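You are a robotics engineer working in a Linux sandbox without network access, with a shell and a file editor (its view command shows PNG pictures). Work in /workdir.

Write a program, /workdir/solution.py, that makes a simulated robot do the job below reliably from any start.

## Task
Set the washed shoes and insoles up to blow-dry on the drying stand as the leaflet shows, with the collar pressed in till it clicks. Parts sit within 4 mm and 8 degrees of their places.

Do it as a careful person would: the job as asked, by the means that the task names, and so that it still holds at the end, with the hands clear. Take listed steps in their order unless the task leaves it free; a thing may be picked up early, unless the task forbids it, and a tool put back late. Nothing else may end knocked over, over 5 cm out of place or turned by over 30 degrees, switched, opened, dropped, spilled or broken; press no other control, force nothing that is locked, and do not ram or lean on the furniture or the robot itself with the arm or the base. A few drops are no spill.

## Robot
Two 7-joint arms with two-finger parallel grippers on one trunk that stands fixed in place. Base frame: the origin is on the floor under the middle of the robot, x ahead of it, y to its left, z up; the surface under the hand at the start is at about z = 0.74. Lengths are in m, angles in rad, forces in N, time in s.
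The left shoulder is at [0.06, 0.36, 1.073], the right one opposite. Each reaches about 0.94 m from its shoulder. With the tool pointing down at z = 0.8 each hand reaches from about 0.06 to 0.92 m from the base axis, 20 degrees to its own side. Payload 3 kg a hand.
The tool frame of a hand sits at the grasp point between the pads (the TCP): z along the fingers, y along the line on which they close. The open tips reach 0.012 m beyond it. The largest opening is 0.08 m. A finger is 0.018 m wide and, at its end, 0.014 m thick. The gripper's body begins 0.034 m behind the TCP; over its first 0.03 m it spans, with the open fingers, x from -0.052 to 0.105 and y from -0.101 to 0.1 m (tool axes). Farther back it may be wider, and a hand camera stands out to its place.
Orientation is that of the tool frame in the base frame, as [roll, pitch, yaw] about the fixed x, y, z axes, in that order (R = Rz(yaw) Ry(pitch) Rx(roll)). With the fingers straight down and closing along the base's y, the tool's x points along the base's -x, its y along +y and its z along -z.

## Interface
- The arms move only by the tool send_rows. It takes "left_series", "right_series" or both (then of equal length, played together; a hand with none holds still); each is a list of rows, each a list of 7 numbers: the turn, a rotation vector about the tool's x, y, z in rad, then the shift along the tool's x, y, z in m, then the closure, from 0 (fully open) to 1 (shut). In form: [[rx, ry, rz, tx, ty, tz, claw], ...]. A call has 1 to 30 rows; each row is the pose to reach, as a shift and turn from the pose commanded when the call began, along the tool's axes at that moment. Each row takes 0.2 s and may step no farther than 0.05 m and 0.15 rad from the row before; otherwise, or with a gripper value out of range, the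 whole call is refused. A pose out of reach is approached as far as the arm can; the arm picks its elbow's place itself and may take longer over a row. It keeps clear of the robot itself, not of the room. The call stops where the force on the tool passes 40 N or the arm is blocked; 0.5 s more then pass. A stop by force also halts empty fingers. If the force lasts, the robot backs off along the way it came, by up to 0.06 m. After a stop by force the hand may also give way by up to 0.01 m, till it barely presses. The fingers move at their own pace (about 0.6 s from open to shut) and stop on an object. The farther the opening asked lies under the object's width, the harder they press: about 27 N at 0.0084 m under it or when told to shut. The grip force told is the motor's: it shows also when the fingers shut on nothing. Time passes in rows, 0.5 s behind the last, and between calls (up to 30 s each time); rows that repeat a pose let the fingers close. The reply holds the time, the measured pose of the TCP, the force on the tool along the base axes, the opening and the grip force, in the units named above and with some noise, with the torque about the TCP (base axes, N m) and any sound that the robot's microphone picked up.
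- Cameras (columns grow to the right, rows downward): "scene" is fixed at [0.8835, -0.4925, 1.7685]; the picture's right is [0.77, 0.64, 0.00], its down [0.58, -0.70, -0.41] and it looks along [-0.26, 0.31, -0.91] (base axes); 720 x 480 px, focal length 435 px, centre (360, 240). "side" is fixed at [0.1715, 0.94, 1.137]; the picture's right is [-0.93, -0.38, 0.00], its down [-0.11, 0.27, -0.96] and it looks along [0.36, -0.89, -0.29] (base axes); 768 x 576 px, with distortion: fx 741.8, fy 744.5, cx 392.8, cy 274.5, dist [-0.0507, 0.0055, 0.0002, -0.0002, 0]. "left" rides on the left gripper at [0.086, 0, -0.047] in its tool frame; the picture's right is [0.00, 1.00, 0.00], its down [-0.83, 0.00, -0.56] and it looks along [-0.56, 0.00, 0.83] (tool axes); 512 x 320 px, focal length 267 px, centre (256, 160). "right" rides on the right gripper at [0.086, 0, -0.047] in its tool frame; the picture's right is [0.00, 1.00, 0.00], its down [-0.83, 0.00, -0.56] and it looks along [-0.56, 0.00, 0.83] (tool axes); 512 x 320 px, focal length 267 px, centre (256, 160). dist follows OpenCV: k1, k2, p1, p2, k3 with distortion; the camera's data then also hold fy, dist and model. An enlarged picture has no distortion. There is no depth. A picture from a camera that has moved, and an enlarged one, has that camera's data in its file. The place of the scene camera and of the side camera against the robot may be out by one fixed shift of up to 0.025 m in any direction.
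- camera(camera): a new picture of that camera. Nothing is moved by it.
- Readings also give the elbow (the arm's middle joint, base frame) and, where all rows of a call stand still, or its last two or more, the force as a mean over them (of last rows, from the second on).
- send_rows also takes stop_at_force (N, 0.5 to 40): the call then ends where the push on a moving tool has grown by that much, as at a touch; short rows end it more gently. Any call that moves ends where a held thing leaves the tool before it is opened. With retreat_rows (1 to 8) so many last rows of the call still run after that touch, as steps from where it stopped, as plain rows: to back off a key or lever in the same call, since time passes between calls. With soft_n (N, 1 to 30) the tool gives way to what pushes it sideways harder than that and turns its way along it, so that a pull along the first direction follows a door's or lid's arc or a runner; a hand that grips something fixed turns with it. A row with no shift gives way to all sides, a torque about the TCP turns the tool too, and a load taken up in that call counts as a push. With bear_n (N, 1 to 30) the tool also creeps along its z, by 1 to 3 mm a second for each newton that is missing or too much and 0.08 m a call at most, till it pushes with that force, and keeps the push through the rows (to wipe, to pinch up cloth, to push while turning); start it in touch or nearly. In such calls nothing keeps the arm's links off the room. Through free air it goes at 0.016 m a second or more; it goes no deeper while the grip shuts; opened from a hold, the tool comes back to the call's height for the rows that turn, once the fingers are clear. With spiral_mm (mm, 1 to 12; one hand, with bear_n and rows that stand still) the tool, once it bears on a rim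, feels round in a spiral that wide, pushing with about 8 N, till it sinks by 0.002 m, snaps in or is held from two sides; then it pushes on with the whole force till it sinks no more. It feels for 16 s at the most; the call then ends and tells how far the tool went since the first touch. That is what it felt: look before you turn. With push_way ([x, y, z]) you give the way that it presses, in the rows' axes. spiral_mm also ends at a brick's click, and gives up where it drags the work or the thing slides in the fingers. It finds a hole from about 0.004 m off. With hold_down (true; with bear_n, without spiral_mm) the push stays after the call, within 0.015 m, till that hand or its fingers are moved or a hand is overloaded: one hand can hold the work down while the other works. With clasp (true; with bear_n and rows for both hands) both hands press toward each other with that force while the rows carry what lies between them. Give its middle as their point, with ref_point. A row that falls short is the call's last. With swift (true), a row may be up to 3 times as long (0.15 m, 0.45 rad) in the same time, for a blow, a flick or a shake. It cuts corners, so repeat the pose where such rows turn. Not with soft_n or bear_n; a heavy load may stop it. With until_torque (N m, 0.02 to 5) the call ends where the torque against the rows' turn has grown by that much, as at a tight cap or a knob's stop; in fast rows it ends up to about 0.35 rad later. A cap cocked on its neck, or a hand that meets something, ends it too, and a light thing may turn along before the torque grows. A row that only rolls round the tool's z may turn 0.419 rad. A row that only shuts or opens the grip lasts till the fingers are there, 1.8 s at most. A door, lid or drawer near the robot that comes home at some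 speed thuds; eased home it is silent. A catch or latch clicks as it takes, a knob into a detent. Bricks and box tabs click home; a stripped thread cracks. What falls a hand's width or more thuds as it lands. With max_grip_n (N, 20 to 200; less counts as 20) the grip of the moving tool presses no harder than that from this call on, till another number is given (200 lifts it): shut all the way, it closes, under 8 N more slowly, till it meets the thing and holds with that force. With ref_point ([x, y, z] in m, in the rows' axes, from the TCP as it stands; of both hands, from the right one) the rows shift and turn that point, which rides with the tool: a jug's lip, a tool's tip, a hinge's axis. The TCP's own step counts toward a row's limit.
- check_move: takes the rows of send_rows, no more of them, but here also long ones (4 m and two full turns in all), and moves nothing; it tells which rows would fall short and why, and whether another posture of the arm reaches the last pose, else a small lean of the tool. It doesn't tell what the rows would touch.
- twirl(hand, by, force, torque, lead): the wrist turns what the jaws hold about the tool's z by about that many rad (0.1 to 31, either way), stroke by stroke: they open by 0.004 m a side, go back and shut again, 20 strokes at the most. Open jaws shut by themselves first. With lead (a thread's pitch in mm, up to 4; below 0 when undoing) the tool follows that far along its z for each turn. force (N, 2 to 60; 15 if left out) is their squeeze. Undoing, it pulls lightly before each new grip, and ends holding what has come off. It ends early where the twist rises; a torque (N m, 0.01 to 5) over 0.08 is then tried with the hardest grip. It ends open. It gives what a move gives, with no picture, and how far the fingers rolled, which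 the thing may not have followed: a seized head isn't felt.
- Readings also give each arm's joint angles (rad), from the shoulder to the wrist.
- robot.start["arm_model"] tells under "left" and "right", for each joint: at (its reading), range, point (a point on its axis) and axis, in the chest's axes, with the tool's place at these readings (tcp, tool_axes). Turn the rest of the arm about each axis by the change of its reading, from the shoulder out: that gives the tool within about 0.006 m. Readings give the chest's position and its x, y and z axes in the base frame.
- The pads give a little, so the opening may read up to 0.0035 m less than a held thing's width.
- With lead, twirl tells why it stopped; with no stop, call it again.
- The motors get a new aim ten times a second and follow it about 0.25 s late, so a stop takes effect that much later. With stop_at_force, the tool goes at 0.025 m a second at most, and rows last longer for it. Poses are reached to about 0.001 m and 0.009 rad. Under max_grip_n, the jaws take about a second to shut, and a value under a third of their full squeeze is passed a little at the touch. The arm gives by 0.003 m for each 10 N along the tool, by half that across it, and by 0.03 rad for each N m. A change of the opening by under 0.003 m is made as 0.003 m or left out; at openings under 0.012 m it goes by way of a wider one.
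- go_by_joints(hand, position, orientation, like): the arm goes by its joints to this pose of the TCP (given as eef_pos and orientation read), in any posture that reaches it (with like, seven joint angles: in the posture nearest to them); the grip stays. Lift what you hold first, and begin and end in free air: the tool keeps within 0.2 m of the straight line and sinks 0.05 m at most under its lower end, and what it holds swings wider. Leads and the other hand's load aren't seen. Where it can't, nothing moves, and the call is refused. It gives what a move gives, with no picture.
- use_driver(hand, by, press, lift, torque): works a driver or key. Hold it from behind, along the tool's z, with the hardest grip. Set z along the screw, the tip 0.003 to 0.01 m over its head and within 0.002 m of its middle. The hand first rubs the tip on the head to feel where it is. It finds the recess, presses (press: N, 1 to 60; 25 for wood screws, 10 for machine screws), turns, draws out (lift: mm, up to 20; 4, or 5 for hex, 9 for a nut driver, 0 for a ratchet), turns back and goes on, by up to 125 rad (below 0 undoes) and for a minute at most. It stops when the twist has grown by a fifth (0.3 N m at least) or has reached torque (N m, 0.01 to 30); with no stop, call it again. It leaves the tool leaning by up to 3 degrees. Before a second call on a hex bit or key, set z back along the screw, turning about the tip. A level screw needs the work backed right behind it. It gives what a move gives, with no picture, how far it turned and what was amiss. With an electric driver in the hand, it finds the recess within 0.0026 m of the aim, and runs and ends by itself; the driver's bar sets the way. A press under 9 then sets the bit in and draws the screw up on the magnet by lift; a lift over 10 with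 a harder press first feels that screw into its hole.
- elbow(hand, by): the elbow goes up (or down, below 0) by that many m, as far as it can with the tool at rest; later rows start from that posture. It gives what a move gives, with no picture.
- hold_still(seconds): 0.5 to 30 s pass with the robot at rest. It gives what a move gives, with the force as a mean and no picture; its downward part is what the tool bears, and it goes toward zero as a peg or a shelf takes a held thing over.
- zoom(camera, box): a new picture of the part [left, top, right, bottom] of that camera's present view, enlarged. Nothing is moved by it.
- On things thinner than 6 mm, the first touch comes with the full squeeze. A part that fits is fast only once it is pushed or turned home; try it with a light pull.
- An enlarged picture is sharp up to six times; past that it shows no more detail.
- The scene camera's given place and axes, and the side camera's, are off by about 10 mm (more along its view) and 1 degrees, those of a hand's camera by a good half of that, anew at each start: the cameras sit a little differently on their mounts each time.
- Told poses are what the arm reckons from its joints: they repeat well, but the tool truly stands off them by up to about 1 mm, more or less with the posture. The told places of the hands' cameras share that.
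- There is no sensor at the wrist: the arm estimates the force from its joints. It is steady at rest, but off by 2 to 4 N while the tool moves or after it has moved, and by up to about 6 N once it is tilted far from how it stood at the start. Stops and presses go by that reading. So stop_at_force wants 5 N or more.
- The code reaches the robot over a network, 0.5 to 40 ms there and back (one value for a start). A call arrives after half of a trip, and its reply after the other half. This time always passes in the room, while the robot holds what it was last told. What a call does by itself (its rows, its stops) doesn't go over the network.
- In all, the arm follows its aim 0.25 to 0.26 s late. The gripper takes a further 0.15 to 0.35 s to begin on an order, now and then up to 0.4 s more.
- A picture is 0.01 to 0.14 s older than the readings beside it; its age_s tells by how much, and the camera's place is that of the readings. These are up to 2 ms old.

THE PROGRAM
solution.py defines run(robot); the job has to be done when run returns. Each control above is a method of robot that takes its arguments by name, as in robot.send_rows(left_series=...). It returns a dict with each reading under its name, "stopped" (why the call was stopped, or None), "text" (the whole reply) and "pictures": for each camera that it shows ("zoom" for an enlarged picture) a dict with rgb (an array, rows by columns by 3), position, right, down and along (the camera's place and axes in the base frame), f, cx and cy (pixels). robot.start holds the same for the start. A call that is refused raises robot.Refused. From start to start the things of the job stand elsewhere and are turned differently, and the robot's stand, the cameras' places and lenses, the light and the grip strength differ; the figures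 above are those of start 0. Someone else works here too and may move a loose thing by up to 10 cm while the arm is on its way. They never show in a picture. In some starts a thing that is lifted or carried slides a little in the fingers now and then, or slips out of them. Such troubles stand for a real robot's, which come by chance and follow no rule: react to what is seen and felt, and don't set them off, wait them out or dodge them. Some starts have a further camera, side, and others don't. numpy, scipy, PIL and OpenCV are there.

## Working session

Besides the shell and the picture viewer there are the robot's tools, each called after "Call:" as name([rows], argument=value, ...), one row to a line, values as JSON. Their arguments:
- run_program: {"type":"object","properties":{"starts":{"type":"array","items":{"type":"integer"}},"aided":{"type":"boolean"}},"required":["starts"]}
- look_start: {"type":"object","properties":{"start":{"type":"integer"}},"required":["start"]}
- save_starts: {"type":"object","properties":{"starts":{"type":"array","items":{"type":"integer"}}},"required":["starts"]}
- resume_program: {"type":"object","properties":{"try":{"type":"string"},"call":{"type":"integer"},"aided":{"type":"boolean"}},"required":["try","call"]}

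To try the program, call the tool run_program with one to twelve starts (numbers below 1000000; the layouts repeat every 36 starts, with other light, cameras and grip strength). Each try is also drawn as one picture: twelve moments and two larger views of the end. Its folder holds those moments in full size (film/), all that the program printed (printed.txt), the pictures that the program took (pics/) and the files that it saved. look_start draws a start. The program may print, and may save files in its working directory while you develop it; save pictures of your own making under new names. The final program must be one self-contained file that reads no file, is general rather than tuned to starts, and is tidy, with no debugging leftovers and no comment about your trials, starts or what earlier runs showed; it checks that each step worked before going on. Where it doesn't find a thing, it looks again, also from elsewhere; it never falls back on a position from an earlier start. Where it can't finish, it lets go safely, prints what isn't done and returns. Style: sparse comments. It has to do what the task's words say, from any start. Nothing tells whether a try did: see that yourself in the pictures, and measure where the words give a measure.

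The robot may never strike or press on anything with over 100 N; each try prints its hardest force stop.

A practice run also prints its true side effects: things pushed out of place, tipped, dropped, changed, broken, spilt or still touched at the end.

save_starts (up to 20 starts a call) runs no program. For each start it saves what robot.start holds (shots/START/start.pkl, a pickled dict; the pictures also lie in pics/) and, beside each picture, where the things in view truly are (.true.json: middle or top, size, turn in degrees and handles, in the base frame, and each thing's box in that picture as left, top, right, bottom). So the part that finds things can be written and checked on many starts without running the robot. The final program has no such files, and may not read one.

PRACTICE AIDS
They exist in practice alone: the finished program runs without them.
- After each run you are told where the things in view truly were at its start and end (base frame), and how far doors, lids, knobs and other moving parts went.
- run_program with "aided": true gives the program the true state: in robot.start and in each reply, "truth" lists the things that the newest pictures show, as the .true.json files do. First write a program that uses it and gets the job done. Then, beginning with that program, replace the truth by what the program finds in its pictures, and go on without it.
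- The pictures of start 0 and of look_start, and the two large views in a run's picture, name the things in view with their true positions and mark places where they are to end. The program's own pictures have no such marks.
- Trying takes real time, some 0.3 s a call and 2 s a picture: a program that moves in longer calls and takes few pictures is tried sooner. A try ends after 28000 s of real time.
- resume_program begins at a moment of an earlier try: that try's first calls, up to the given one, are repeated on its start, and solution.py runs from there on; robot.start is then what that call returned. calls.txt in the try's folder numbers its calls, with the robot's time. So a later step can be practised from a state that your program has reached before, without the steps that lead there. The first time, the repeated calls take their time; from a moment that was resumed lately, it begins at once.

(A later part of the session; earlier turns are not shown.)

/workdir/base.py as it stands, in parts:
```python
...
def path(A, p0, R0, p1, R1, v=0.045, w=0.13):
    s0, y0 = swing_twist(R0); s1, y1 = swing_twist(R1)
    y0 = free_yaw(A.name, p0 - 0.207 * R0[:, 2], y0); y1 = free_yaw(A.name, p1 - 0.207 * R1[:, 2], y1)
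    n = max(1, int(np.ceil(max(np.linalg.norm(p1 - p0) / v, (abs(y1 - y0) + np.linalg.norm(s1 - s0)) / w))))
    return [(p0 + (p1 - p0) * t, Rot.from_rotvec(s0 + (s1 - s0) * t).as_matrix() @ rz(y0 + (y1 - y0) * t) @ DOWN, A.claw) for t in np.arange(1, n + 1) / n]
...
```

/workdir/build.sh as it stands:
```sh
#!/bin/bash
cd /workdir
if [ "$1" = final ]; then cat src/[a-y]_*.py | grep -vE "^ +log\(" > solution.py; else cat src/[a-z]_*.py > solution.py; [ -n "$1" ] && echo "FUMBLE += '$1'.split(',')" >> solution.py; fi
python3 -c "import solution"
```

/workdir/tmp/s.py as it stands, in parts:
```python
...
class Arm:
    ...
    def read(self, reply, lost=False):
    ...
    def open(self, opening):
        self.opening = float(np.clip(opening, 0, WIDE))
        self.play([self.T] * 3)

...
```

Call:
run_program(starts=[366,367,368,369,370,371,372,373,374,375,376,377])

```text
start 366: the program ran to its end; ended at 1345 s after 996 calls; force stops 0; side effects: none; picture: runs/102_start366/film.png
truly, at the start (base frame, m): drying stand middle [0.788, 0.129, 0.761], turned -90.0 degrees; washed green shoe middle [0.615, 0.445, 0.774], turned 117.0 degrees; washed insole middle [0.844, 0.432, 0.782], turned -93.0 degrees; pipe joiner middle [0.701, -0.4, 0.771], turned -39.0 degrees; air spout middle [0.629, -0.154, 0.768], turned 37.0 degrees; washed green shoe middle [0.755, 0.418, 0.774], turned -97.0 degrees; washed insole middle [0.884, 0.43, 0.782], turned -93.0 degrees; pipe joiner middle [0.498, -0.044, 0.771], turned -168.0 degrees; air spout middle [0.789, -0.318, 0.768], turned -76.0 degrees; scent cartridge middle [0.588, -0.27, 0.751], turned 68.0 degrees; travel hair dryer middle [0.774, -0.105, 0.762], turned 14.0 degrees; dryer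 collar middle [0.705, -0.27, 0.76], turned -88.0 degrees; wooden insole holder middle [0.866, 0.431, 0.76], turned -93.0 degrees
truly, at the end (base frame, m): drying stand middle [0.788, 0.129, 0.761], turned -90.0 degrees; washed green shoe middle [0.745, 0.189, 0.786], turned -90.0 degrees; washed insole middle [0.888, 0.19, 0.784], turned -90.0 degrees; pipe joiner middle [0.744, 0.062, 0.789], turned -34.0 degrees; air spout middle [0.831, 0.101, 0.822], turned -90.0 degrees; washed green shoe middle [0.831, 0.188, 0.786], turned -90.0 degrees; washed insole middle [0.684, 0.19, 0.784], turned -90.0 degrees; pipe joiner middle [0.831, 0.062, 0.789], turned -101.0 degrees; air spout middle [0.744, 0.101, 0.822], turned -91.0 degrees; scent cartridge middle [0.788, -0.004, 0.769], turned 90.0 degrees; travel hair dryer middle [0.786, -0.048, 0.855], turned -91.0 degrees; dryer collar middle [0.787, -0.003, 0.794], turned -53.0 degrees
All parts are in place.

start 367: the program ran to its end; ended at 907 s after 674 calls; force stops 0; side effects: none; picture: runs/102_start367/film.png
truly, at the start (base frame, m): drying stand middle [0.753, 0.018, 0.761], turned -91.0 degrees; washed green shoe middle [0.477, 0.273, 0.774], turned 11.0 degrees; washed insole middle [0.869, 0.342, 0.782], turned -85.0 degrees; pipe joiner middle [0.691, -0.467, 0.771], turned 16.0 degrees; air spout middle [0.7, -0.256, 0.768], turned -118.0 degrees; washed green shoe middle [0.674, 0.375, 0.774], turned 54.0 degrees; washed insole middle [0.908, 0.345, 0.782], turned -85.0 degrees; pipe joiner middle [0.56, -0.288, 0.771], turned 100.0 degrees; air spout middle [0.702, -0.346, 0.768], turned -177.0 degrees; scent cartridge middle [0.853, -0.436, 0.751], turned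 152.0 degrees; travel hair dryer middle [0.842, -0.311, 0.761], turned 37.0 degrees; dryer collar middle [0.461, -0.159, 0.76], turned -56.0 degrees; wooden dryer holder middle [0.839, -0.239, 0.758], turned -90.0 degrees
truly, at the end (base frame, m): drying stand middle [0.753, 0.018, 0.761], turned -91.0 degrees; washed green shoe middle [0.799, 0.076, 0.786], turned -91.0 degrees; washed insole middle [0.855, 0.077, 0.784], turned -91.0 degrees; pipe joiner middle [0.795, -0.05, 0.789], turned 33.0 degrees; air spout middle [0.798, -0.01, 0.822], turned -93.0 degrees; washed green shoe middle [0.71, 0.08, 0.786], turned -92.0 degrees; washed insole middle [0.65, 0.082, 0.784], turned -91.0 degrees; pipe joiner middle [0.708, -0.048, 0.789], turned 117.0 degrees; air spout middle [0.709, -0.009, 0.822], turned -92.0 degrees; travel hair dryer middle [0.749, -0.158, 0.855], turned -91.0 degrees; dryer collar middle [0.75, -0.114, 0.794], turned -114.0 degrees
All parts are in place.

start 368: the program ran to its end; ended at 686 s after 536 calls; force stops 0; side effects: none; picture: runs/102_start368/film.png
truly, at the start (base frame, m): drying stand middle [0.554, 0.13, 0.761], turned -179.0 degrees; washed green shoe middle [0.357, 0.423, 0.774], turned 146.0 degrees; washed insole middle [0.73, 0.396, 0.782], turned -86.0 degrees; pipe joiner middle [0.509, -0.111, 0.771], turned 98.0 degrees; air spout middle [0.451, -0.227, 0.768], turned -11.0 degrees; washed green shoe middle [0.642, 0.391, 0.774], turned -92.0 degrees; washed insole middle [0.77, 0.399, 0.782], turned -86.0 degrees; pipe joiner middle [0.403, -0.12, 0.771], turned 88.0 degrees; air spout middle [0.588, -0.103, 0.768], turned -55.0 degrees; scent cartridge middle [0.56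, -0.239, 0.751], turned -124.0 degrees; travel hair dryer middle [0.731, -0.196, 0.817], turned -102.0 degrees; dryer collar middle [0.673, -0.371, 0.76], turned -40.0 degrees; wooden dryer holder middle [0.74, -0.152, 0.758], turned -102.0 degrees; leaflet middle [0.913, 0.064, 0.873], turned -89.0 degrees; wooden insole holder middle [0.751, 0.397, 0.76], turned -86.0 degrees
truly, at the end (base frame, m): drying stand middle [0.554, 0.13, 0.761], turned -179.0 degrees; washed green shoe middle [0.612, 0.174, 0.786], turned -179.0 degrees; washed insole middle [0.613, 0.235, 0.784], turned -179.0 degrees; pipe joiner middle [0.486, 0.173, 0.789], turned 128.0 degrees; air spout middle [0.525, 0.173, 0.822], turned 180.0 degrees; washed green shoe middle [0.614, 0.087, 0.786], turned -179.0 degrees; washed insole middle [0.618, 0.028, 0.784], turned -179.0 degrees; pipe joiner middle [0.488, 0.085, 0.789], turned 126.0 degrees; air spout middle [0.528, 0.085, 0.822], turned -180.0 degrees; scent cartridge middle [0.423, 0.127, 0.769], turned 1.0 degrees; travel hair dryer middle [0.378, 0.126, 0.855], turned -179.0 degrees; dryer collar middle [0.422, 0.127, 0.794], turned 5.0 degrees
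All parts are in place.

start 369: the program ran to its end; ended at 1540 s after 1084 calls; force stops 0; side effects: none; picture: runs/102_start369/film.png
truly, at the start (base frame, m): drying stand middle [0.623, 0.01, 0.761], turned -90.0 degrees; washed green shoe middle [0.513, 0.317, 0.774], turned -99.0 degrees; washed insole middle [0.72, 0.304, 0.782], turned -90.0 degrees; pipe joiner middle [0.744, -0.432, 0.771], turned 26.0 degrees; air spout middle [0.644, -0.254, 0.768], turned 92.0 degrees; washed green shoe middle [0.854, 0.365, 0.774], turned 97.0 degrees; washed insole middle [0.76, 0.303, 0.782], turned -90.0 degrees; pipe joiner middle [0.466, 0.051, 0.771], turned -46.0 degrees; air spout middle [0.434, -0.227, 0.768], turned -82.0 degrees; scent cartridge middle [0.59, -0.424, 0.751], turned 175.0 degrees; travel hair dryer middle [0.733, -0.319, 0.783], turned 127.0 degrees; dryer collar middle [0.518, -0.322, 0.76], turned 58.0 degrees; wooden insole holder middle [0.742, 0.304, 0.76], turned -90.0 degrees; wooden dryer holder middle [0.747, -0.249, 0.758], turned -90.0 degrees; leaflet middle [0.916, 0.015, 0.873], turned -87.0 degrees
truly, at the end (base frame, m): drying stand middle [0.621, 0.01, 0.761], turned -90.0 degrees; washed green shoe middle [0.665, 0.069, 0.786], turned -90.0 degrees; washed insole middle [0.517, 0.068, 0.784], turned -89.0 degrees; pipe joiner middle [0.666, -0.057, 0.789], turned 70.0 degrees; air spout middle [0.578, -0.018, 0.822], turned -90.0 degrees; washed green shoe middle [0.575, 0.068, 0.786], turned -90.0 degrees; washed insole middle [0.724, 0.066, 0.784], turned -89.0 degrees; pipe joiner middle [0.577, -0.057, 0.789], turned -78.0 degrees; air spout middle [0.665, -0.018, 0.822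], turned -89.0 degrees; scent cartridge middle [0.622, -0.121, 0.769], turned -89.0 degrees; travel hair dryer middle [0.623, -0.166, 0.855], turned -89.0 degrees; dryer collar middle [0.622, -0.122, 0.794], turned 90.0 degrees
Not in place: insole

start 370: the program ran to its end; ended at 984 s after 684 calls; force stops 0; side effects: none; picture: runs/102_start370/film.png
truly, at the start (base frame, m): drying stand middle [0.677, -0.017, 0.761], turned 15.0 degrees; washed green shoe middle [0.728, 0.471, 0.774], turned 154.0 degrees; washed insole middle [0.866, 0.314, 0.782], turned -92.0 degrees; pipe joiner middle [0.518, -0.289, 0.771], turned 103.0 degrees; air spout middle [0.594, -0.438, 0.768], turned 71.0 degrees; washed green shoe middle [0.682, 0.261, 0.774], turned 120.0 degrees; washed insole middle [0.906, 0.313, 0.782], turned -92.0 degrees; pipe joiner middle [0.562, -0.241, 0.771], turned -177.0 degrees; air spout middle [0.714, -0.242, 0.768], turned 31.0 degrees; scent cartridge middle [0.685, -0.326, 0.751], turned -97.0 degrees; travel hair dryer middle [0.875, -0.323, 0.761], turned 12.0 degrees; dryer collar middle [0.812, -0.489, 0.76], turned 121.0 degrees; wooden insole holder middle [0.888, 0.314, 0.76], turned -92.0 degrees
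truly, at the end (base frame, m): drying stand middle [0.677, -0.017, 0.761], turned 15.0 degrees; washed green shoe middle [0.609, 0.009, 0.786], turned 15.0 degrees; washed insole middle [0.646, -0.133, 0.784], turned 15.0 degrees; pipe joiner middle [0.753, -0.041, 0.789], turned 102.0 degrees; air spout middle [0.692, 0.034, 0.822], turned 15.0 degrees; washed green shoe middle [0.632, -0.074, 0.786], turned 16.0 degrees; washed insole middle [0.591, 0.068, 0.784], turned 15.0 degrees; pipe joiner middle [0.73, 0.044, 0.789], turned -169.0 degrees; air spout middle [0.716, -0.051, 0.822], turned 14.0 degrees; scent cartridge middle [0.805, 0.019, 0.769], turned -165.0 degrees; travel hair dryer middle [0.847, 0.03, 0.855], turned 15.0 degrees; dryer collar middle [0.804, 0.019, 0.794], turned -118.0 degrees
All parts are in place.

start 371: the program ran to its end; ended at 826 s after 669 calls; force stops 1, the hardest at 40 N; side effects: none; picture: runs/102_start371/film.png
truly, at the start (base frame, m): drying stand middle [0.551, 0.076, 0.761], turned -7.0 degrees; washed green shoe middle [0.536, 0.378, 0.774], turned -126.0 degrees; washed insole middle [0.818, 0.4, 0.782], turned -90.0 degrees; pipe joiner middle [0.75, -0.331, 0.771], turned -120.0 degrees; air spout middle [0.806, 0.023, 0.768], turned -134.0 degrees; washed green shoe middle [0.733, 0.333, 0.774], turned -79.0 degrees; washed insole middle [0.858, 0.4, 0.782], turned -90.0 degrees; pipe joiner middle [0.537, -0.233, 0.771], turned -144.0 degrees; air spout middle [0.524, -0.128, 0.768], turned -176.0 degrees; scent cartridge middle [0.639, -0.166, 0.751], turned -171.0 degrees; travel hair dryer middle [0.85, -0.172, 0.817], turned -87.0 degrees; dryer collar middle [0.736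, -0.19, 0.76], turned -158.0 degrees; wooden dryer holder middle [0.847, -0.127, 0.758], turned -87.0 degrees; wooden insole holder middle [0.839, 0.4, 0.76], turned -90.0 degrees
truly, at the end (base frame, m): drying stand middle [0.551, 0.076, 0.761], turned -7.0 degrees; washed green shoe middle [0.496, 0.126, 0.786], turned -6.0 degrees; washed insole middle [0.503, 0.186, 0.784], turned -7.0 degrees; pipe joiner middle [0.613, 0.024, 0.789], turned -50.0 degrees; air spout middle [0.574, 0.028, 0.822], turned -5.0 degrees; washed green shoe middle [0.486, 0.04, 0.786], turned -6.0 degrees; washed insole middle [0.479, -0.021, 0.784], turned -7.0 degrees; pipe joiner middle [0.623, 0.111, 0.789], turned -86.0 degrees; air spout middle [0.583, 0.115, 0.822], turned -6.0 degrees; scent cartridge middle [0.681, 0.061, 0.769], turned 174.0 degrees; travel hair dryer middle [0.726, 0.056, 0.855], turned -6.0 degrees; dryer collar middle [0.682, 0.061, 0.794], turned -104.0 degrees
All parts are in place.

start 372: the program ran to its end; ended at 1203 s after 858 calls; force stops 0; side effects: none; picture: runs/102_start372/film.png
truly, at the start (base frame, m): drying stand middle [0.765, 0.013, 0.761], turned -85.0 degrees; washed green shoe middle [0.459, 0.228, 0.774], turned -28.0 degrees; washed insole middle [0.814, 0.31, 0.782], turned -90.0 degrees; pipe joiner middle [0.574, 0.115, 0.771], turned -91.0 degrees; air spout middle [0.592, -0.325, 0.768], turned -48.0 degrees; washed green shoe middle [0.643, 0.312, 0.774], turned -89.0 degrees; washed insole middle [0.854, 0.309, 0.782], turned -90.0 degrees; pipe joiner middle [0.63, -0.233, 0.771], turned 101.0 degrees; air spout middle [0.487, -0.419, 0.768], turned -57.0 degrees; scent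 cartridge middle [0.749, -0.208, 0.751], turned -77.0 degrees; travel hair dryer middle [0.532, -0.104, 0.761], turned -150.0 degrees; dryer collar middle [0.728, -0.367, 0.76], turned 41.0 degrees; wooden dryer holder middle [0.838, -0.24, 0.758], turned -90.0 degrees
truly, at the end (base frame, m): drying stand middle [0.765, 0.014, 0.761], turned -85.0 degrees; washed green shoe middle [0.718, 0.069, 0.786], turned -85.0 degrees; washed insole middle [0.861, 0.082, 0.784], turned -85.0 degrees; pipe joiner middle [0.728, -0.057, 0.789], turned 129.0 degrees; air spout middle [0.812, -0.011, 0.822], turned -86.0 degrees; washed green shoe middle [0.803, 0.076, 0.786], turned -86.0 degrees; washed insole middle [0.657, 0.065, 0.784], turned -85.0 degrees; pipe joiner middle [0.815, -0.05, 0.789], turned 95.0 degrees; air spout middle [0.725, -0.018, 0.822], turned -85.0 degrees; scent cartridge middle [0.776, -0.118, 0.769], turned -85.0 degrees; travel hair dryer middle [0.781, -0.162, 0.855], turned -85.0 degrees; dryer collar middle [0.777, -0.118, 0.794], turned 80.0 degrees
All parts are in place.

start 373: the program ran to its end; ended at 1010 s after 751 calls; force stops 0; side effects: none; picture: runs/102_start373/film.png
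truly, at the start (base frame, m): drying stand middle [0.621, 0.084, 0.761], turned 7.0 degrees; washed green shoe middle [0.42, 0.351, 0.774], turned -75.0 degrees; washed insole middle [0.773, 0.367, 0.782], turned -105.0 degrees; pipe joiner middle [0.539, -0.131, 0.771], turned -124.0 degrees; air spout middle [0.524, -0.359, 0.768], turned 97.0 degrees; washed green shoe middle [0.602, 0.352, 0.774], turned -114.0 degrees; washed insole middle [0.812, 0.357, 0.782], turned -105.0 degrees; pipe joiner middle [0.564, -0.454, 0.771], turned 137.0 degrees; air spout middle [0.608, -0.209, 0.768], turned -166.0 degrees; scent cartridge middle [0.388, -0.093, 0.751], turned 48.0 degrees; travel hair dryer middle [0.747, -0.347, 0.761], turned -167.0 degrees; dryer collar middle [0.386, -0.296, 0.76], turned -144.0 degrees; wooden dryer holder middle [0.738, -0.19, 0.758], turned -90.0 degrees; wooden insole holder middle [0.794, 0.362, 0.76], turned -105.0 degrees; leaflet middle [0.917, 0.03, 0.873], turned -90.0 degrees
truly, at the end (base frame, m): drying stand middle [0.621, 0.084, 0.761], turned 7.0 degrees; washed green shoe middle [0.567, 0.033, 0.786], turned 6.0 degrees; washed insole middle [0.549, 0.179, 0.784], turned 7.0 degrees; pipe joiner middle [0.693, 0.048, 0.789], turned -117.0 degrees; air spout middle [0.654, 0.042, 0.822], turned 8.0 degrees; washed green shoe middle [0.556, 0.119, 0.786], turned 7.0 degrees; washed insole middle [0.575, -0.027, 0.784], turned 7.0 degrees; pipe joiner middle [0.682, 0.135, 0.789], turned -162.0 degrees; air spout middle [0.643, 0.13, 0.822], turned 7.0 degrees; scent cartridge middle [0.753, 0.099, 0.769], turned -173.0 degrees; travel hair dryer middle [0.796, 0.105, 0.855], turned 8.0 degrees; dryer collar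 middle [0.752, 0.099, 0.794], turned -118.0 degrees
All parts are in place.

start 374: the program ran to its end; ended at 1149 s after 766 calls; force stops 0; side effects: none; picture: runs/102_start374/film.png
truly, at the start (base frame, m): drying stand middle [0.563, -0.086, 0.761], turned -20.0 degrees; washed green shoe middle [0.494, 0.156, 0.774], turned 8.0 degrees; washed insole middle [0.721, 0.206, 0.782], turned -88.0 degrees; pipe joiner middle [0.61, -0.558, 0.771], turned -98.0 degrees; air spout middle [0.385, -0.525, 0.768], turned -176.0 degrees; washed green shoe middle [0.582, 0.318, 0.774], turned -44.0 degrees; washed insole middle [0.761, 0.207, 0.782], turned -88.0 degrees; pipe joiner middle [0.679, -0.451, 0.771], turned -70.0 degrees; air spout middle [0.644, -0.352, 0.768], turned -75.0 degrees; scent cartridge middle [0.428, -0.375, 0.751], turned -133.0 degrees; travel hair dryer middle [0.885, -0.451, 0.762], turned -63.0 degrees; dryer collar middle [0.554, -0.403, 0.76], turned 172.0 degrees; wooden insole holder middle [0.742, 0.207, 0.76], turned -88.0 degrees; wooden dryer holder middle [0.738, -0.34, 0.758], turned -90.0 degrees; leaflet middle [0.917, -0.082, 0.873], turned -88.0 degrees
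truly, at the end (base frame, m): drying stand middle [0.564, -0.086, 0.761], turned -20.0 degrees; washed green shoe middle [0.493, -0.107, 0.786], turned -20.0 degrees; washed insole middle [0.469, -0.162, 0.784], turned -20.0 degrees; pipe joiner middle [0.611, -0.15, 0.789], turned -77.0 degrees; air spout middle [0.574, -0.138, 0.822], turned -18.0 degrees; washed green shoe middle [0.523, -0.024, 0.786], turned -20.0 degrees; washed insole middle [0.543, 0.032, 0.784], turned -20.0 degrees; pipe joiner middle [0.642, -0.068, 0.789], turned -9.0 degrees; air spout middle [0.604, -0.055, 0.822], turned -20.0 degrees; scent cartridge middle [0.687, -0.131, 0.769], turned 159.0 degrees; travel hair dryer middle [0.729, -0.147, 0.855], turned -19.0 degrees; dryer collar middle [0.687, -0.132, 0.794], turned -151.0 degrees; wooden dryer holder middle [0.738, -0.34, 0.758], turned -90.0 degrees
All parts are in place.

start 375: the program ran to its end; ended at 725 s after 519 calls; force stops 0; side effects: none; picture: runs/102_start375/film.png
truly, at the start (base frame, m): drying stand middle [0.453, 0.021, 0.761], turned 177.0 degrees; washed green shoe middle [0.401, 0.35, 0.774], turned 95.0 degrees; washed insole middle [0.733, 0.288, 0.782], turned -94.0 degrees; pipe joiner middle [0.509, -0.231, 0.771], turned 119.0 degrees; air spout middle [0.414, -0.3, 0.768], turned -97.0 degrees; washed green shoe middle [0.61, 0.306, 0.774], turned -82.0 degrees; washed insole middle [0.773, 0.285, 0.782], turned -94.0 degrees; pipe joiner middle [0.742, -0.066, 0.771], turned -152.0 degrees; air spout middle [0.61, -0.165, 0.768], turned -152.0 degrees; scent cartridge middle [0.659, -0.415, 0.751], turned 145.0 degrees; travel hair dryer middle [0.83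, -0.287, 0.761], turned 125.0 degrees; dryer collar middle [0.569, -0.327, 0.76], turned 154.0 degrees; wooden insole holder middle [0.755, 0.287, 0.76], turned -94.0 degrees; wooden dryer holder middle [0.738, -0.24, 0.758], turned -90.0 degrees; leaflet middle [0.92, 0.016, 0.873], turned -88.0 degrees
truly, at the end (base frame, m): drying stand middle [0.453, 0.021, 0.761], turned 177.0 degrees; washed green shoe middle [0.51, -0.025, 0.786], turned 177.0 degrees; washed insole middle [0.511, -0.086, 0.784], turned 177.0 degrees; pipe joiner middle [0.388, 0.068, 0.789], turned 175.0 degrees; air spout middle [0.424, -0.021, 0.822], turned 179.0 degrees; washed green shoe middle [0.515, 0.062, 0.786], turned 178.0 degrees; washed insole middle [0.519, 0.122, 0.784], turned 177.0 degrees; pipe joiner middle [0.384, -0.021, 0.789], turned -104.0 degrees; air spout middle [0.427, 0.066, 0.822], turned 177.0 degrees; scent cartridge middle [0.323, 0.027, 0.769], turned -3.0 degrees; travel hair dryer middle [0.277, 0.029, 0.855], turned 177.0 degrees; dryer collar middle [0.322, 0.027, 0.794], turned -169.0 degrees
All parts are in place.

start 376: the program ran to its end; ended at 892 s after 646 calls; force stops 0; side effects: none; picture: runs/102_start376/film.png
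truly, at the start (base frame, m): drying stand middle [0.642, -0.113, 0.761], turned 175.0 degrees; washed green shoe middle [0.522, 0.156, 0.774], turned 39.0 degrees; washed insole middle [0.82, 0.207, 0.782], turned -88.0 degrees; pipe joiner middle [0.753, -0.321, 0.771], turned -90.0 degrees; air spout middle [0.523, -0.327, 0.768], turned 61.0 degrees; washed green shoe middle [0.697, 0.285, 0.774], turned -88.0 degrees; washed insole middle [0.86, 0.209, 0.782], turned -88.0 degrees; pipe joiner middle [0.813, -0.425, 0.771], turned -36.0 degrees; air spout middle [0.658, -0.304, 0.768], turned 24.0 degrees; scent cartridge middle [0.668, -0.545, 0.751], turned 75.0 degrees; travel hair dryer middle [0.859, -0.524, 0.762], turned -55.0 degrees; dryer collar middle [0.655, -0.445, 0.76], turned -35.0 degrees; wooden insole holder middle [0.841, 0.208, 0.76], turned -88.0 degrees; wooden dryer holder middle [0.838, -0.34, 0.758], turned -90.0 degrees; leaflet middle [1.018, -0.066, 0.873], turned -88.0 degrees
truly, at the end (base frame, m): drying stand middle [0.642, -0.113, 0.761], turned 175.0 degrees; washed green shoe middle [0.699, -0.161, 0.786], turned 175.0 degrees; washed insole middle [0.711, -0.014, 0.784], turned 175.0 degrees; pipe joiner middle [0.579, -0.063, 0.789], turned -84.0 degrees; air spout middle [0.618, -0.067, 0.822], turned 175.0 degrees; washed green shoe middle [0.706, -0.074, 0.786], turned 174.0 degrees; washed insole middle [0.694, -0.218, 0.784], turned 175.0 degrees; pipe joiner middle [0.571, -0.151, 0.789], turned -37.0 degrees; air spout middle [0.611, -0.155, 0.822], turned 174.0 degrees; scent cartridge middle [0.51, -0.102, 0.769], turned -5.0 degrees; travel hair dryer middle [0.466, -0.098, 0.855], turned 176.0 degrees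; dryer collar middle [0.511, -0.102, 0.794], turned 18.0 degrees
All parts are in place.

start 377: the program ran to its end; ended at 710 s after 543 calls; force stops 0; side effects: none; picture: runs/102_start377/film.png
truly, at the start (base frame, m): drying stand middle [0.609, 0.018, 0.761], turned -93.0 degrees; washed green shoe middle [0.336, 0.065, 0.774], turned -79.0 degrees; washed insole middle [0.753, 0.349, 0.782], turned -89.0 degrees; pipe joiner middle [0.77, -0.127, 0.771], turned -130.0 degrees; air spout middle [0.57, -0.237, 0.768], turned -100.0 degrees; washed green shoe middle [0.651, 0.311, 0.774], turned -117.0 degrees; washed insole middle [0.793, 0.35, 0.782], turned -89.0 degrees; pipe joiner middle [0.509, -0.209, 0.771], turned 28.0 degrees; air spout middle [0.397, -0.116, 0.768], turned 0.0 degrees; scent cartridge middle [0.385, -0.276, 0.751], turned -167.0 degrees; travel hair dryer middle [0.754, -0.408, 0.761], turned -160.0 degrees; dryer collar middle [0.552, -0.463, 0.76], turned 127.0 degrees; wooden dryer holder middle [0.701, -0.301, 0.758], turned -90.0 degrees; wooden insole holder middle [0.775, 0.349, 0.76], turned -89.0 degrees
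truly, at the end (base frame, m): drying stand middle [0.609, 0.018, 0.761], turned -93.0 degrees; washed green shoe middle [0.656, 0.075, 0.786], turned -94.0 degrees; washed insole middle [0.508, 0.082, 0.784], turned -93.0 degrees; pipe joiner middle [0.561, -0.046, 0.789], turned -105.0 degrees; air spout middle [0.652, -0.013, 0.822], turned -94.0 degrees; washed green shoe middle [0.569, 0.08, 0.786], turned -93.0 degrees; washed insole middle [0.716, 0.072, 0.784], turned -93.0 degrees; pipe joiner middle [0.649, -0.052, 0.789], turned 41.0 degrees; air spout middle [0.564, -0.007, 0.822], turned -93.0 degrees; scent cartridge middle [0.601, -0.113, 0.769], turned -93.0 degrees; travel hair dryer middle [0.599, -0.158, 0.855], turned -93.0 degrees; dryer collar middle [0.601, -0.113, 0.794], turned 163.0 degrees; wooden dryer holder middle [0.701, -0.301, 0.758], turned -90.0 degrees
All parts are in place.
```

```bash
cd /workdir && cat > tmp/meas.py <<'EOF'
import numpy as np, sys
# stand x y yaw | shoes | insoles | joiners | spouts | collar | dryer   (x y yaw)
D = '''
366 788 129 -90|745 189 -90,831 188 -90|888 190 -90,684 190 -90|744 62,831 62|831 101 -90,744 101 -91|787 -3|786 -48 -91
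367 753 18 -91|799 76 -91,710 80 -92|855 77 -91,650 82 -91|795 -50,708 -48|798 -10 -93,709 -9 -92|750 -114|749 -158 -91
368 554 130 -179|612 174 -179,614 87 -179|613 235 -179,618 28 -179|486 173,488 85|525 173 180,528 85 -180|422 127|378 126 -179
369 621 10 -90|665 69 -90,575 68 -90|517 68 -89,724 66 -89|666 -57,577 -57|578 -18 -90,665 -18 -89|622 -122|623 -166 -89
370 677 -17 15|609 9 15,632 -74 16|646 -133 15,591 68 15|753 -41,730 44|692 34 15,716 -51 14|804 19|847 30 15
371 551 76 -7|496 126 -6,486 40 -6|503 186 -7,479 -21 -7|613 24,623 111|574 28 -5,583 115 -6|682 61|726 56 -6
372 765 14 -85|718 69 -85,803 76 -86|861 82 -85,657 65 -85|728 -57,815 -50|812 -11 -86,725 -18 -85|777 -118|781 -162 -85
373 621 84 7|567 33 6,556 119 7|549 179 7,575 -27 7|693 48,682 135|654 42 8,643 130 7|752 99|796 105 8
374 564 -86 -20|493 -107 -20,523 -24 -20|469 -162 -20,543 32 -20|611 -150,642 -68|574 -138 -18,604 -55 -20|687 -132|729 -147 -19
375 453 21 177|510 -25 177,515 62 178|511 -86 177,519 122 177|388 68,384 -21|424 -21 179,427 66 177|322 27|277 29 177
376 642 -113 175|699 -161 175,706 -74 174|711 -14 175,694 -218 175|579 -63,571 -151|618 -67 175,611 -155 174|511 -102|466 -98 176
377 609 18 -93|656 75 -94,569 80 -93|508 82 -93,716 72 -93|561 -46,649 -52|652 -13 -94,564 -7 -93|601 -113|599 -158 -93
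'''
if len(sys.argv) > 1: D = open(sys.argv[1]).read()
S = [('sho', -60, 44), ('ins', -60.3, 102.4), ('joi', 68, 44), ('spo', 28, 44), ('col', 132, 0), ('dry', 176, 0)]
for l in D.strip().split('\n'):
    p = l.split('|'); n, x, y, a = map(float, p[0].split())
    c = np.array(p[5].split(), float) - (x, y); b = np.arctan2(c[1], c[0]); a0 = np.radians(a)
    b = a0 + np.clip((b - a0 + np.pi) % (2 * np.pi) - np.pi, -0.0087, 0.0087)
    R = np.array([[np.cos(b), np.sin(b)], [-np.sin(b), np.cos(b)]]); out = []
    for (k, sx, sy), g in zip(S, p[1:]):
        for t in g.split(','):
            v = np.array(t.split(), float); u = R @ (v[:2] - (x, y))
            out.append('%s %.1f' % (k, np.hypot(u[0] - sx, abs(u[1]) - sy)) + ('/%d' % ((v[2] - a + 180) % 360 - 180) if len(v) > 2 else ''))
    print(int(n), ' '.join(out))
EOF
python3 tmp/meas.py; ls runs/102_start369/pics | grep -c png
```

```text
366 sho 0.6/0 sho 1.6/0 ins 3.2/0 ins 2.1/0 joi 0.8 joi 1.4 spo 0.9/0 spo 0.4/-1 col 0.0 dry 1.2/-1
367 sho 1.2/0 sho 1.1/-1 ins 2.0/0 ins 2.4/0 joi 1.1 joi 1.1 spo 1.9/-2 spo 0.6/-1 col 0.0 dry 0.0/0
368 sho 1.7/0 sho 1.1/0 ins 1.6/0 ins 1.7/0 joi 1.1 joi 1.1 spo 0.4/-1 spo 1.1/-1 col 0.0 dry 0.0/0
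369 sho 1.4/0 sho 2.3/0 ins 1.9/1 ins 5.2/1 joi 0.8 joi 1.4 spo 0.9/0 spo 0.4/1 col 0.0 dry 0.7/1
370 sho 1.6/0 sho 1.8/1 ins 1.2/0 ins 2.5/0 joi 1.3 joi 0.9 spo 1.1/0 spo 1.0/-1 col 0.8 dry 0.4/0
371 sho 0.7/1 sho 1.0/1 ins 1.4/0 ins 2.2/0 joi 0.8 joi 1.1 spo 1.1/2 spo 1.7/1 col 0.1 dry 0.1/1
372 sho 2.4/0 sho 1.8/-1 ins 1.4/0 ins 0.6/0 joi 1.0 joi 0.3 spo 1.3/-1 spo 1.3/0 col 0.5 dry 0.7/0
373 sho 0.8/-1 sho 1.9/0 ins 0.5/0 ins 3.3/0 joi 0.6 joi 1.6 spo 1.5/1 spo 1.2/0 col 0.1 dry 1.0/1
374 sho 1.0/0 sho 0.3/0 ins 2.9/0 ins 1.0/0 joi 1.6 joi 1.3 spo 1.3/2 spo 1.7/0 col 0.7 dry 0.6/1
375 sho 1.2/0 sho 0.2/1 ins 3.1/0 ins 1.8/0 joi 0.9 joi 1.5 spo 1.2/2 spo 0.2/0 col 0.9 dry 0.2/0
376 sho 1.2/0 sho 0.6/-1 ins 2.0/0 ins 2.1/0 joi 1.2 joi 0.5 spo 0.3/0 spo 0.8/-1 col 0.5 dry 0.7/1
377 sho 0.6/-1 sho 0.6/0 ins 3.5/0 ins 1.1/0 joi 1.2 joi 0.6 spo 0.9/-1 spo 0.7/0 col 0.8 dry 0.8/0
277
```

View /workdir/runs/102_start369/film.png

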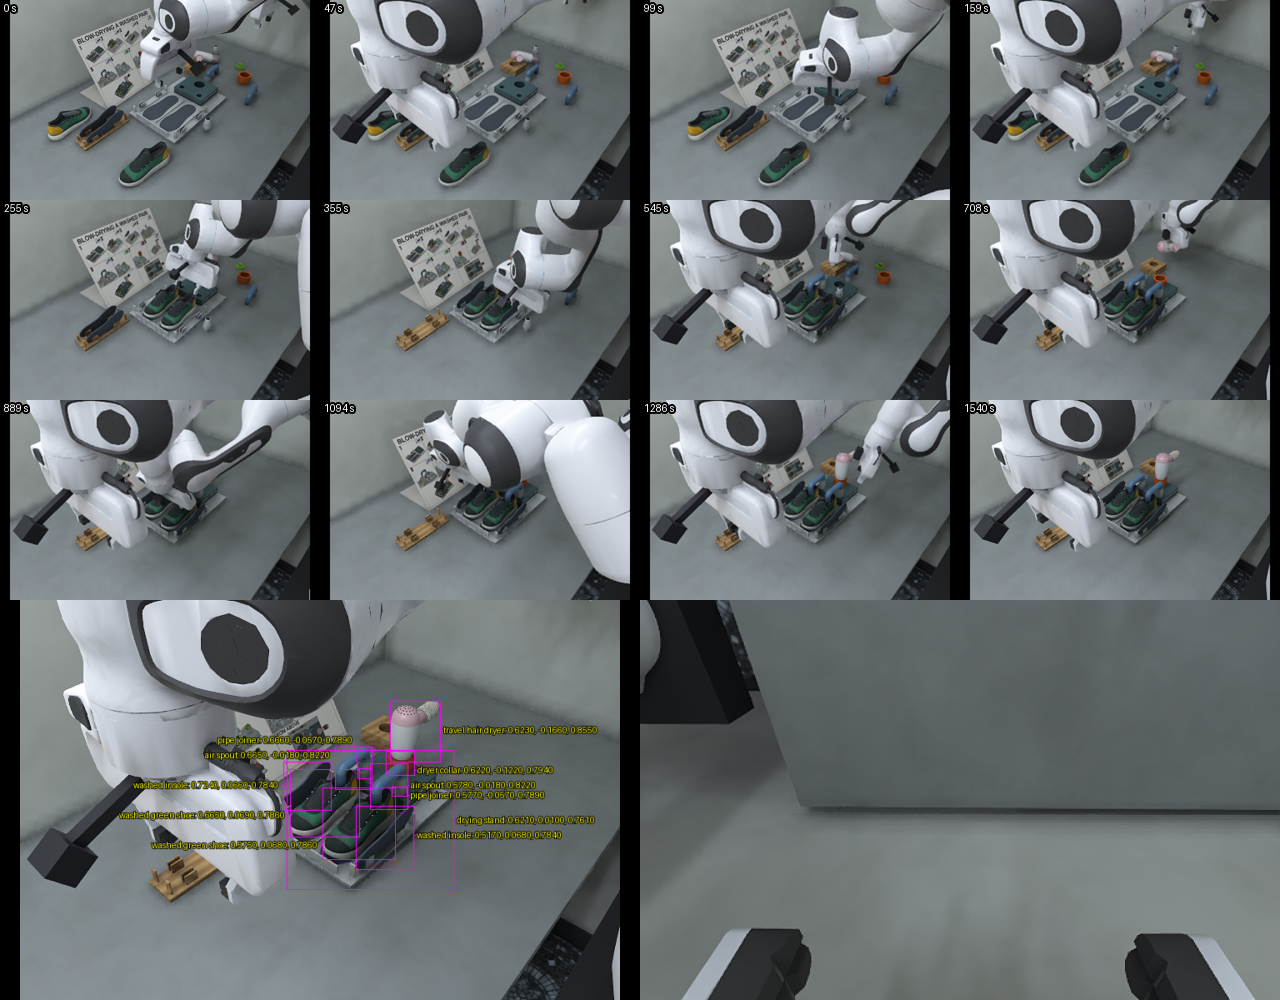

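```bash
cd /workdir && awk '$2>700' runs/102_start369/calls.txt | head -1; ls runs/102_start369/pics | grep png | sort -n | awk -F_ '$1>560' | tr '\n' ' ' | sed 's/.png//g'; cat > tmp/m2.py <<'EOF'
import sys,glob,cv2,numpy as np,os
run=sys.argv[1]; a,b=int(sys.argv[2]),int(sys.argv[3]); step=int(sys.argv[4]) if len(sys.argv)>4 else 1
fs=[f for f in sorted(glob.glob(f'/workdir/runs/{run}/pics/*.png'),key=lambda f:int(os.path.basename(f).split('_')[0])) if a<=int(os.path.basename(f).split('_')[0])<=b][::step][:63]
ims=[]
for f in fs:
    im=cv2.convertScaleAbs(cv2.resize(cv2.imread(f),(256,160),interpolation=cv2.INTER_AREA),alpha=1.4); cv2.putText(im,os.path.basename(f)[:-4],(3,14),0,0.5,(0,0,255),2); ims.append(im)
while len(ims)%7: ims.append(0*ims[0])
cv2.imwrite('/workdir/tmp/h1.png',np.vstack([np.hstack(ims[k:k+7]) for k in range(0,len(ims),7)]))
EOF
python3 tmp/m2.py 102_start369 600 900
```

```text
504 702.9 s send_rows
562_zoom 572_left 578_zoom 588_left 589_zoom 596_zoom 602_left 603_left 604_zoom 618_left 619_zoom 620_zoom 630_right 634_right 637_right 639_right 641_right 648_right 652_right 653_right 661_right 662_right 665_right 667_right 674_right 678_right 679_right 687_right 688_right 690_right 692_right 699_right 701_right 702_right 706_zoom 714_right 715_right 716_zoom 721_right 723_right 730_right 732_right 733_right 736_zoom 744_right 745_right 746_zoom 756_zoom 758_left 765_left 767_left 768_left 777_left 778_zoom 780_left 783_left 786_left 790_left 793_left 796_left 799_left 801_left 808_left 812_left 813_left 822_zoom 830_left 832_left 833_zoom 839_right 843_right 847_right 851_right 855_right 858_right 867_zoom 869_left 876_left 879_left 880_left 889_left 890_zoom 892_zoom 894_zoom 898_left 901_left 905_left 908_left 912_left 915_left 919_left 921_left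 928_left 930_left 931_left 939_zoom 947_left 948_left 949_zoom 955_right 959_right 963_right 967_right 972_right 975_right 982_left 984_left 992_left 995_left 999_left 1004_left 1008_left 1012_left 1017_left 1020_left 1023_left 1026_left 1028_left 1035_left 1039_left 1040_left 1048_zoom 1056_left 1057_left 1058_zoom 1068_zoom 1070_left 1077_left 1081_left 1082_left 1091_left 1092_zoom 1094_zoom 1096_left 1103_left 1109_left 1110_left 1124_left 1125_zoom 1128_left 1131_left 1135_left 1138_left 1141_left 1144_left 
```

View /workdir/tmp/h1.png

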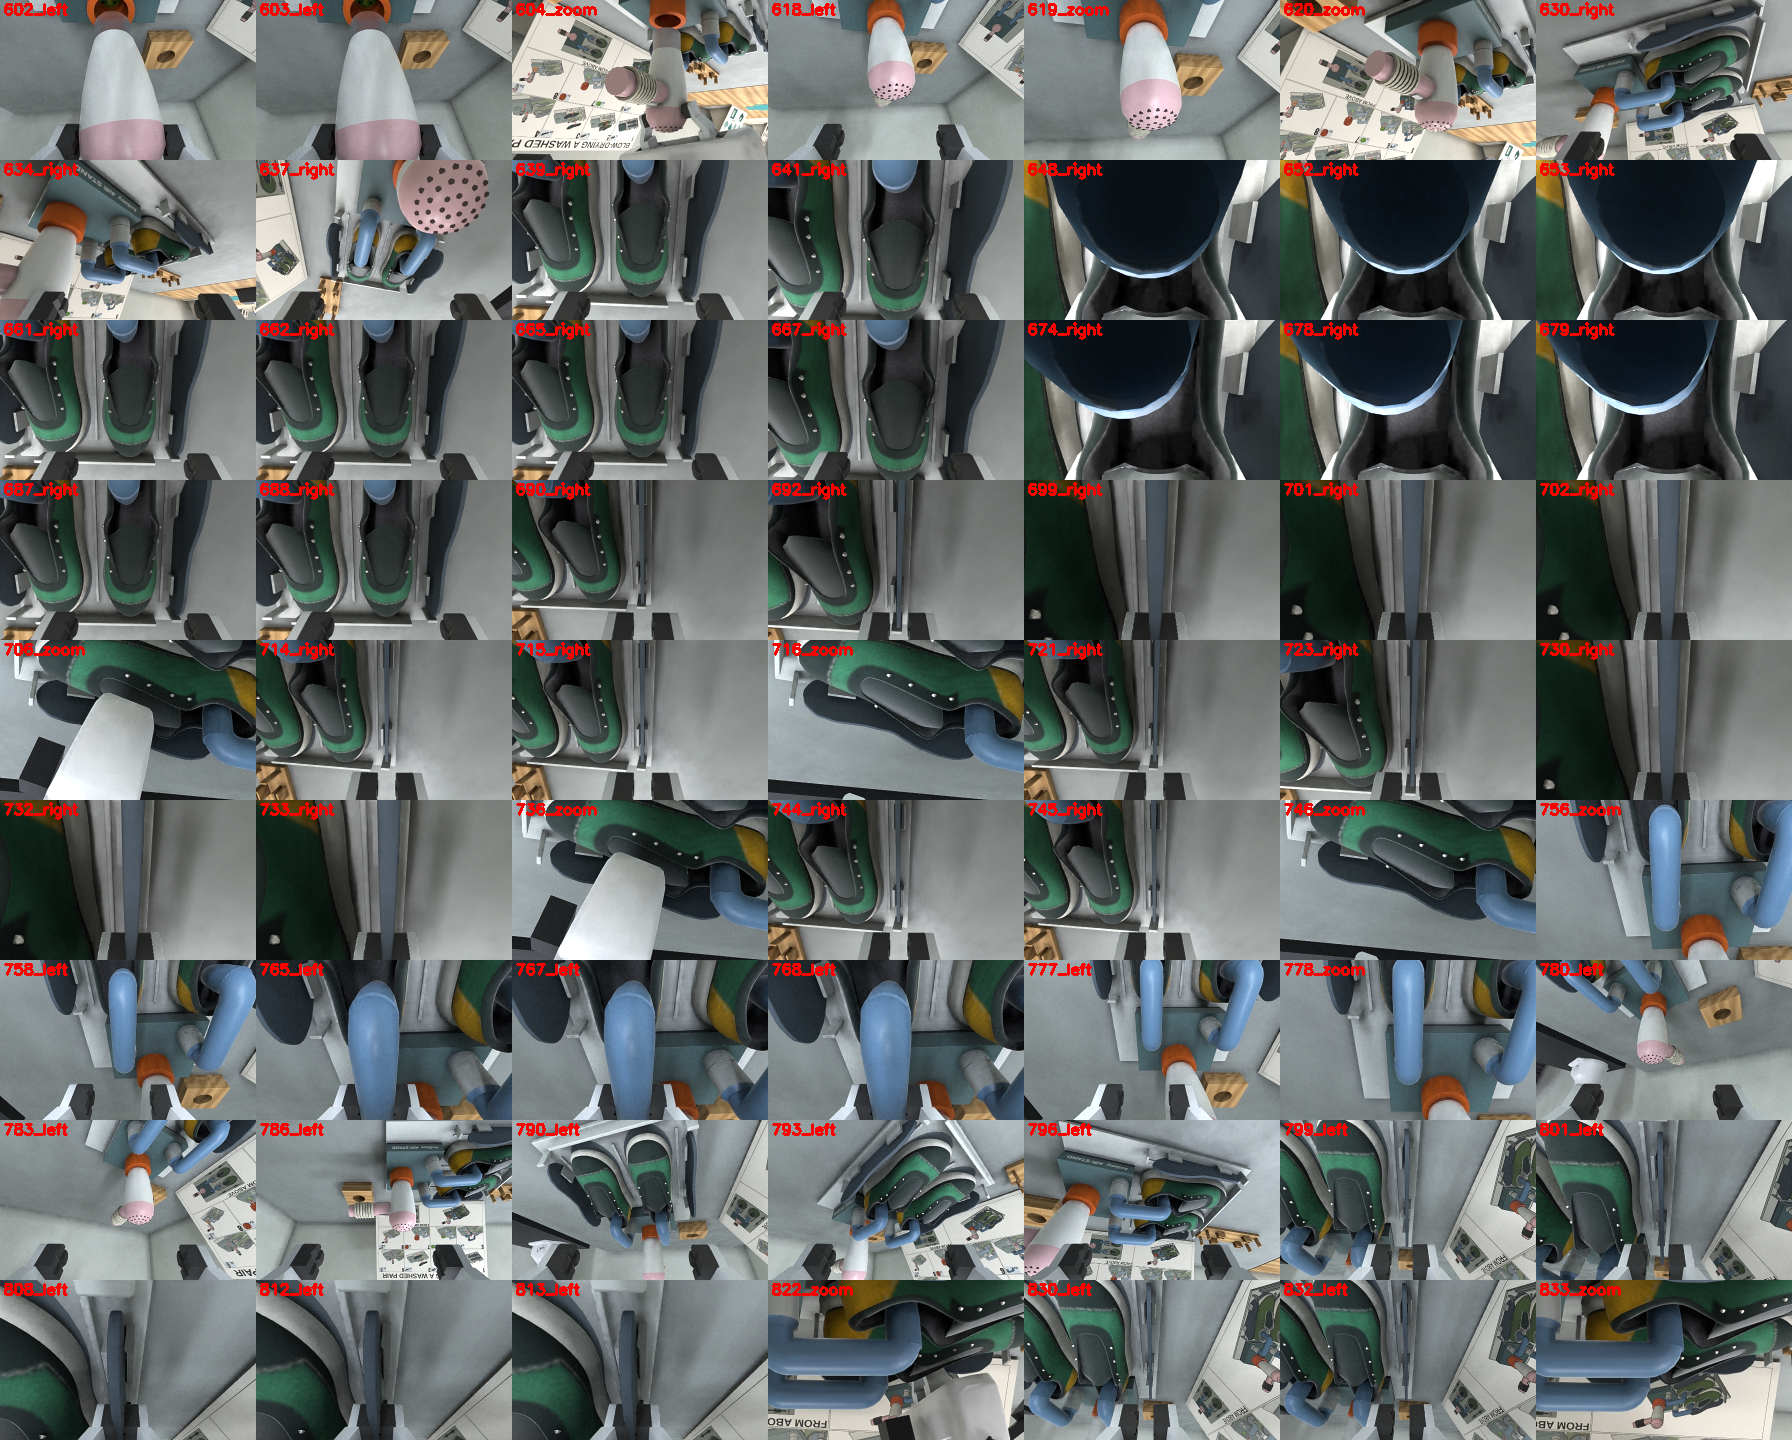

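```bash
cd /workdir && ./build.sh && tail -1 solution.py
```

```text
    print('real %.0f robot %.0f calls %d q3 %.2f' % (time.time() - t0, DEV['t'], DEV['n'], DEV['drift']))
```

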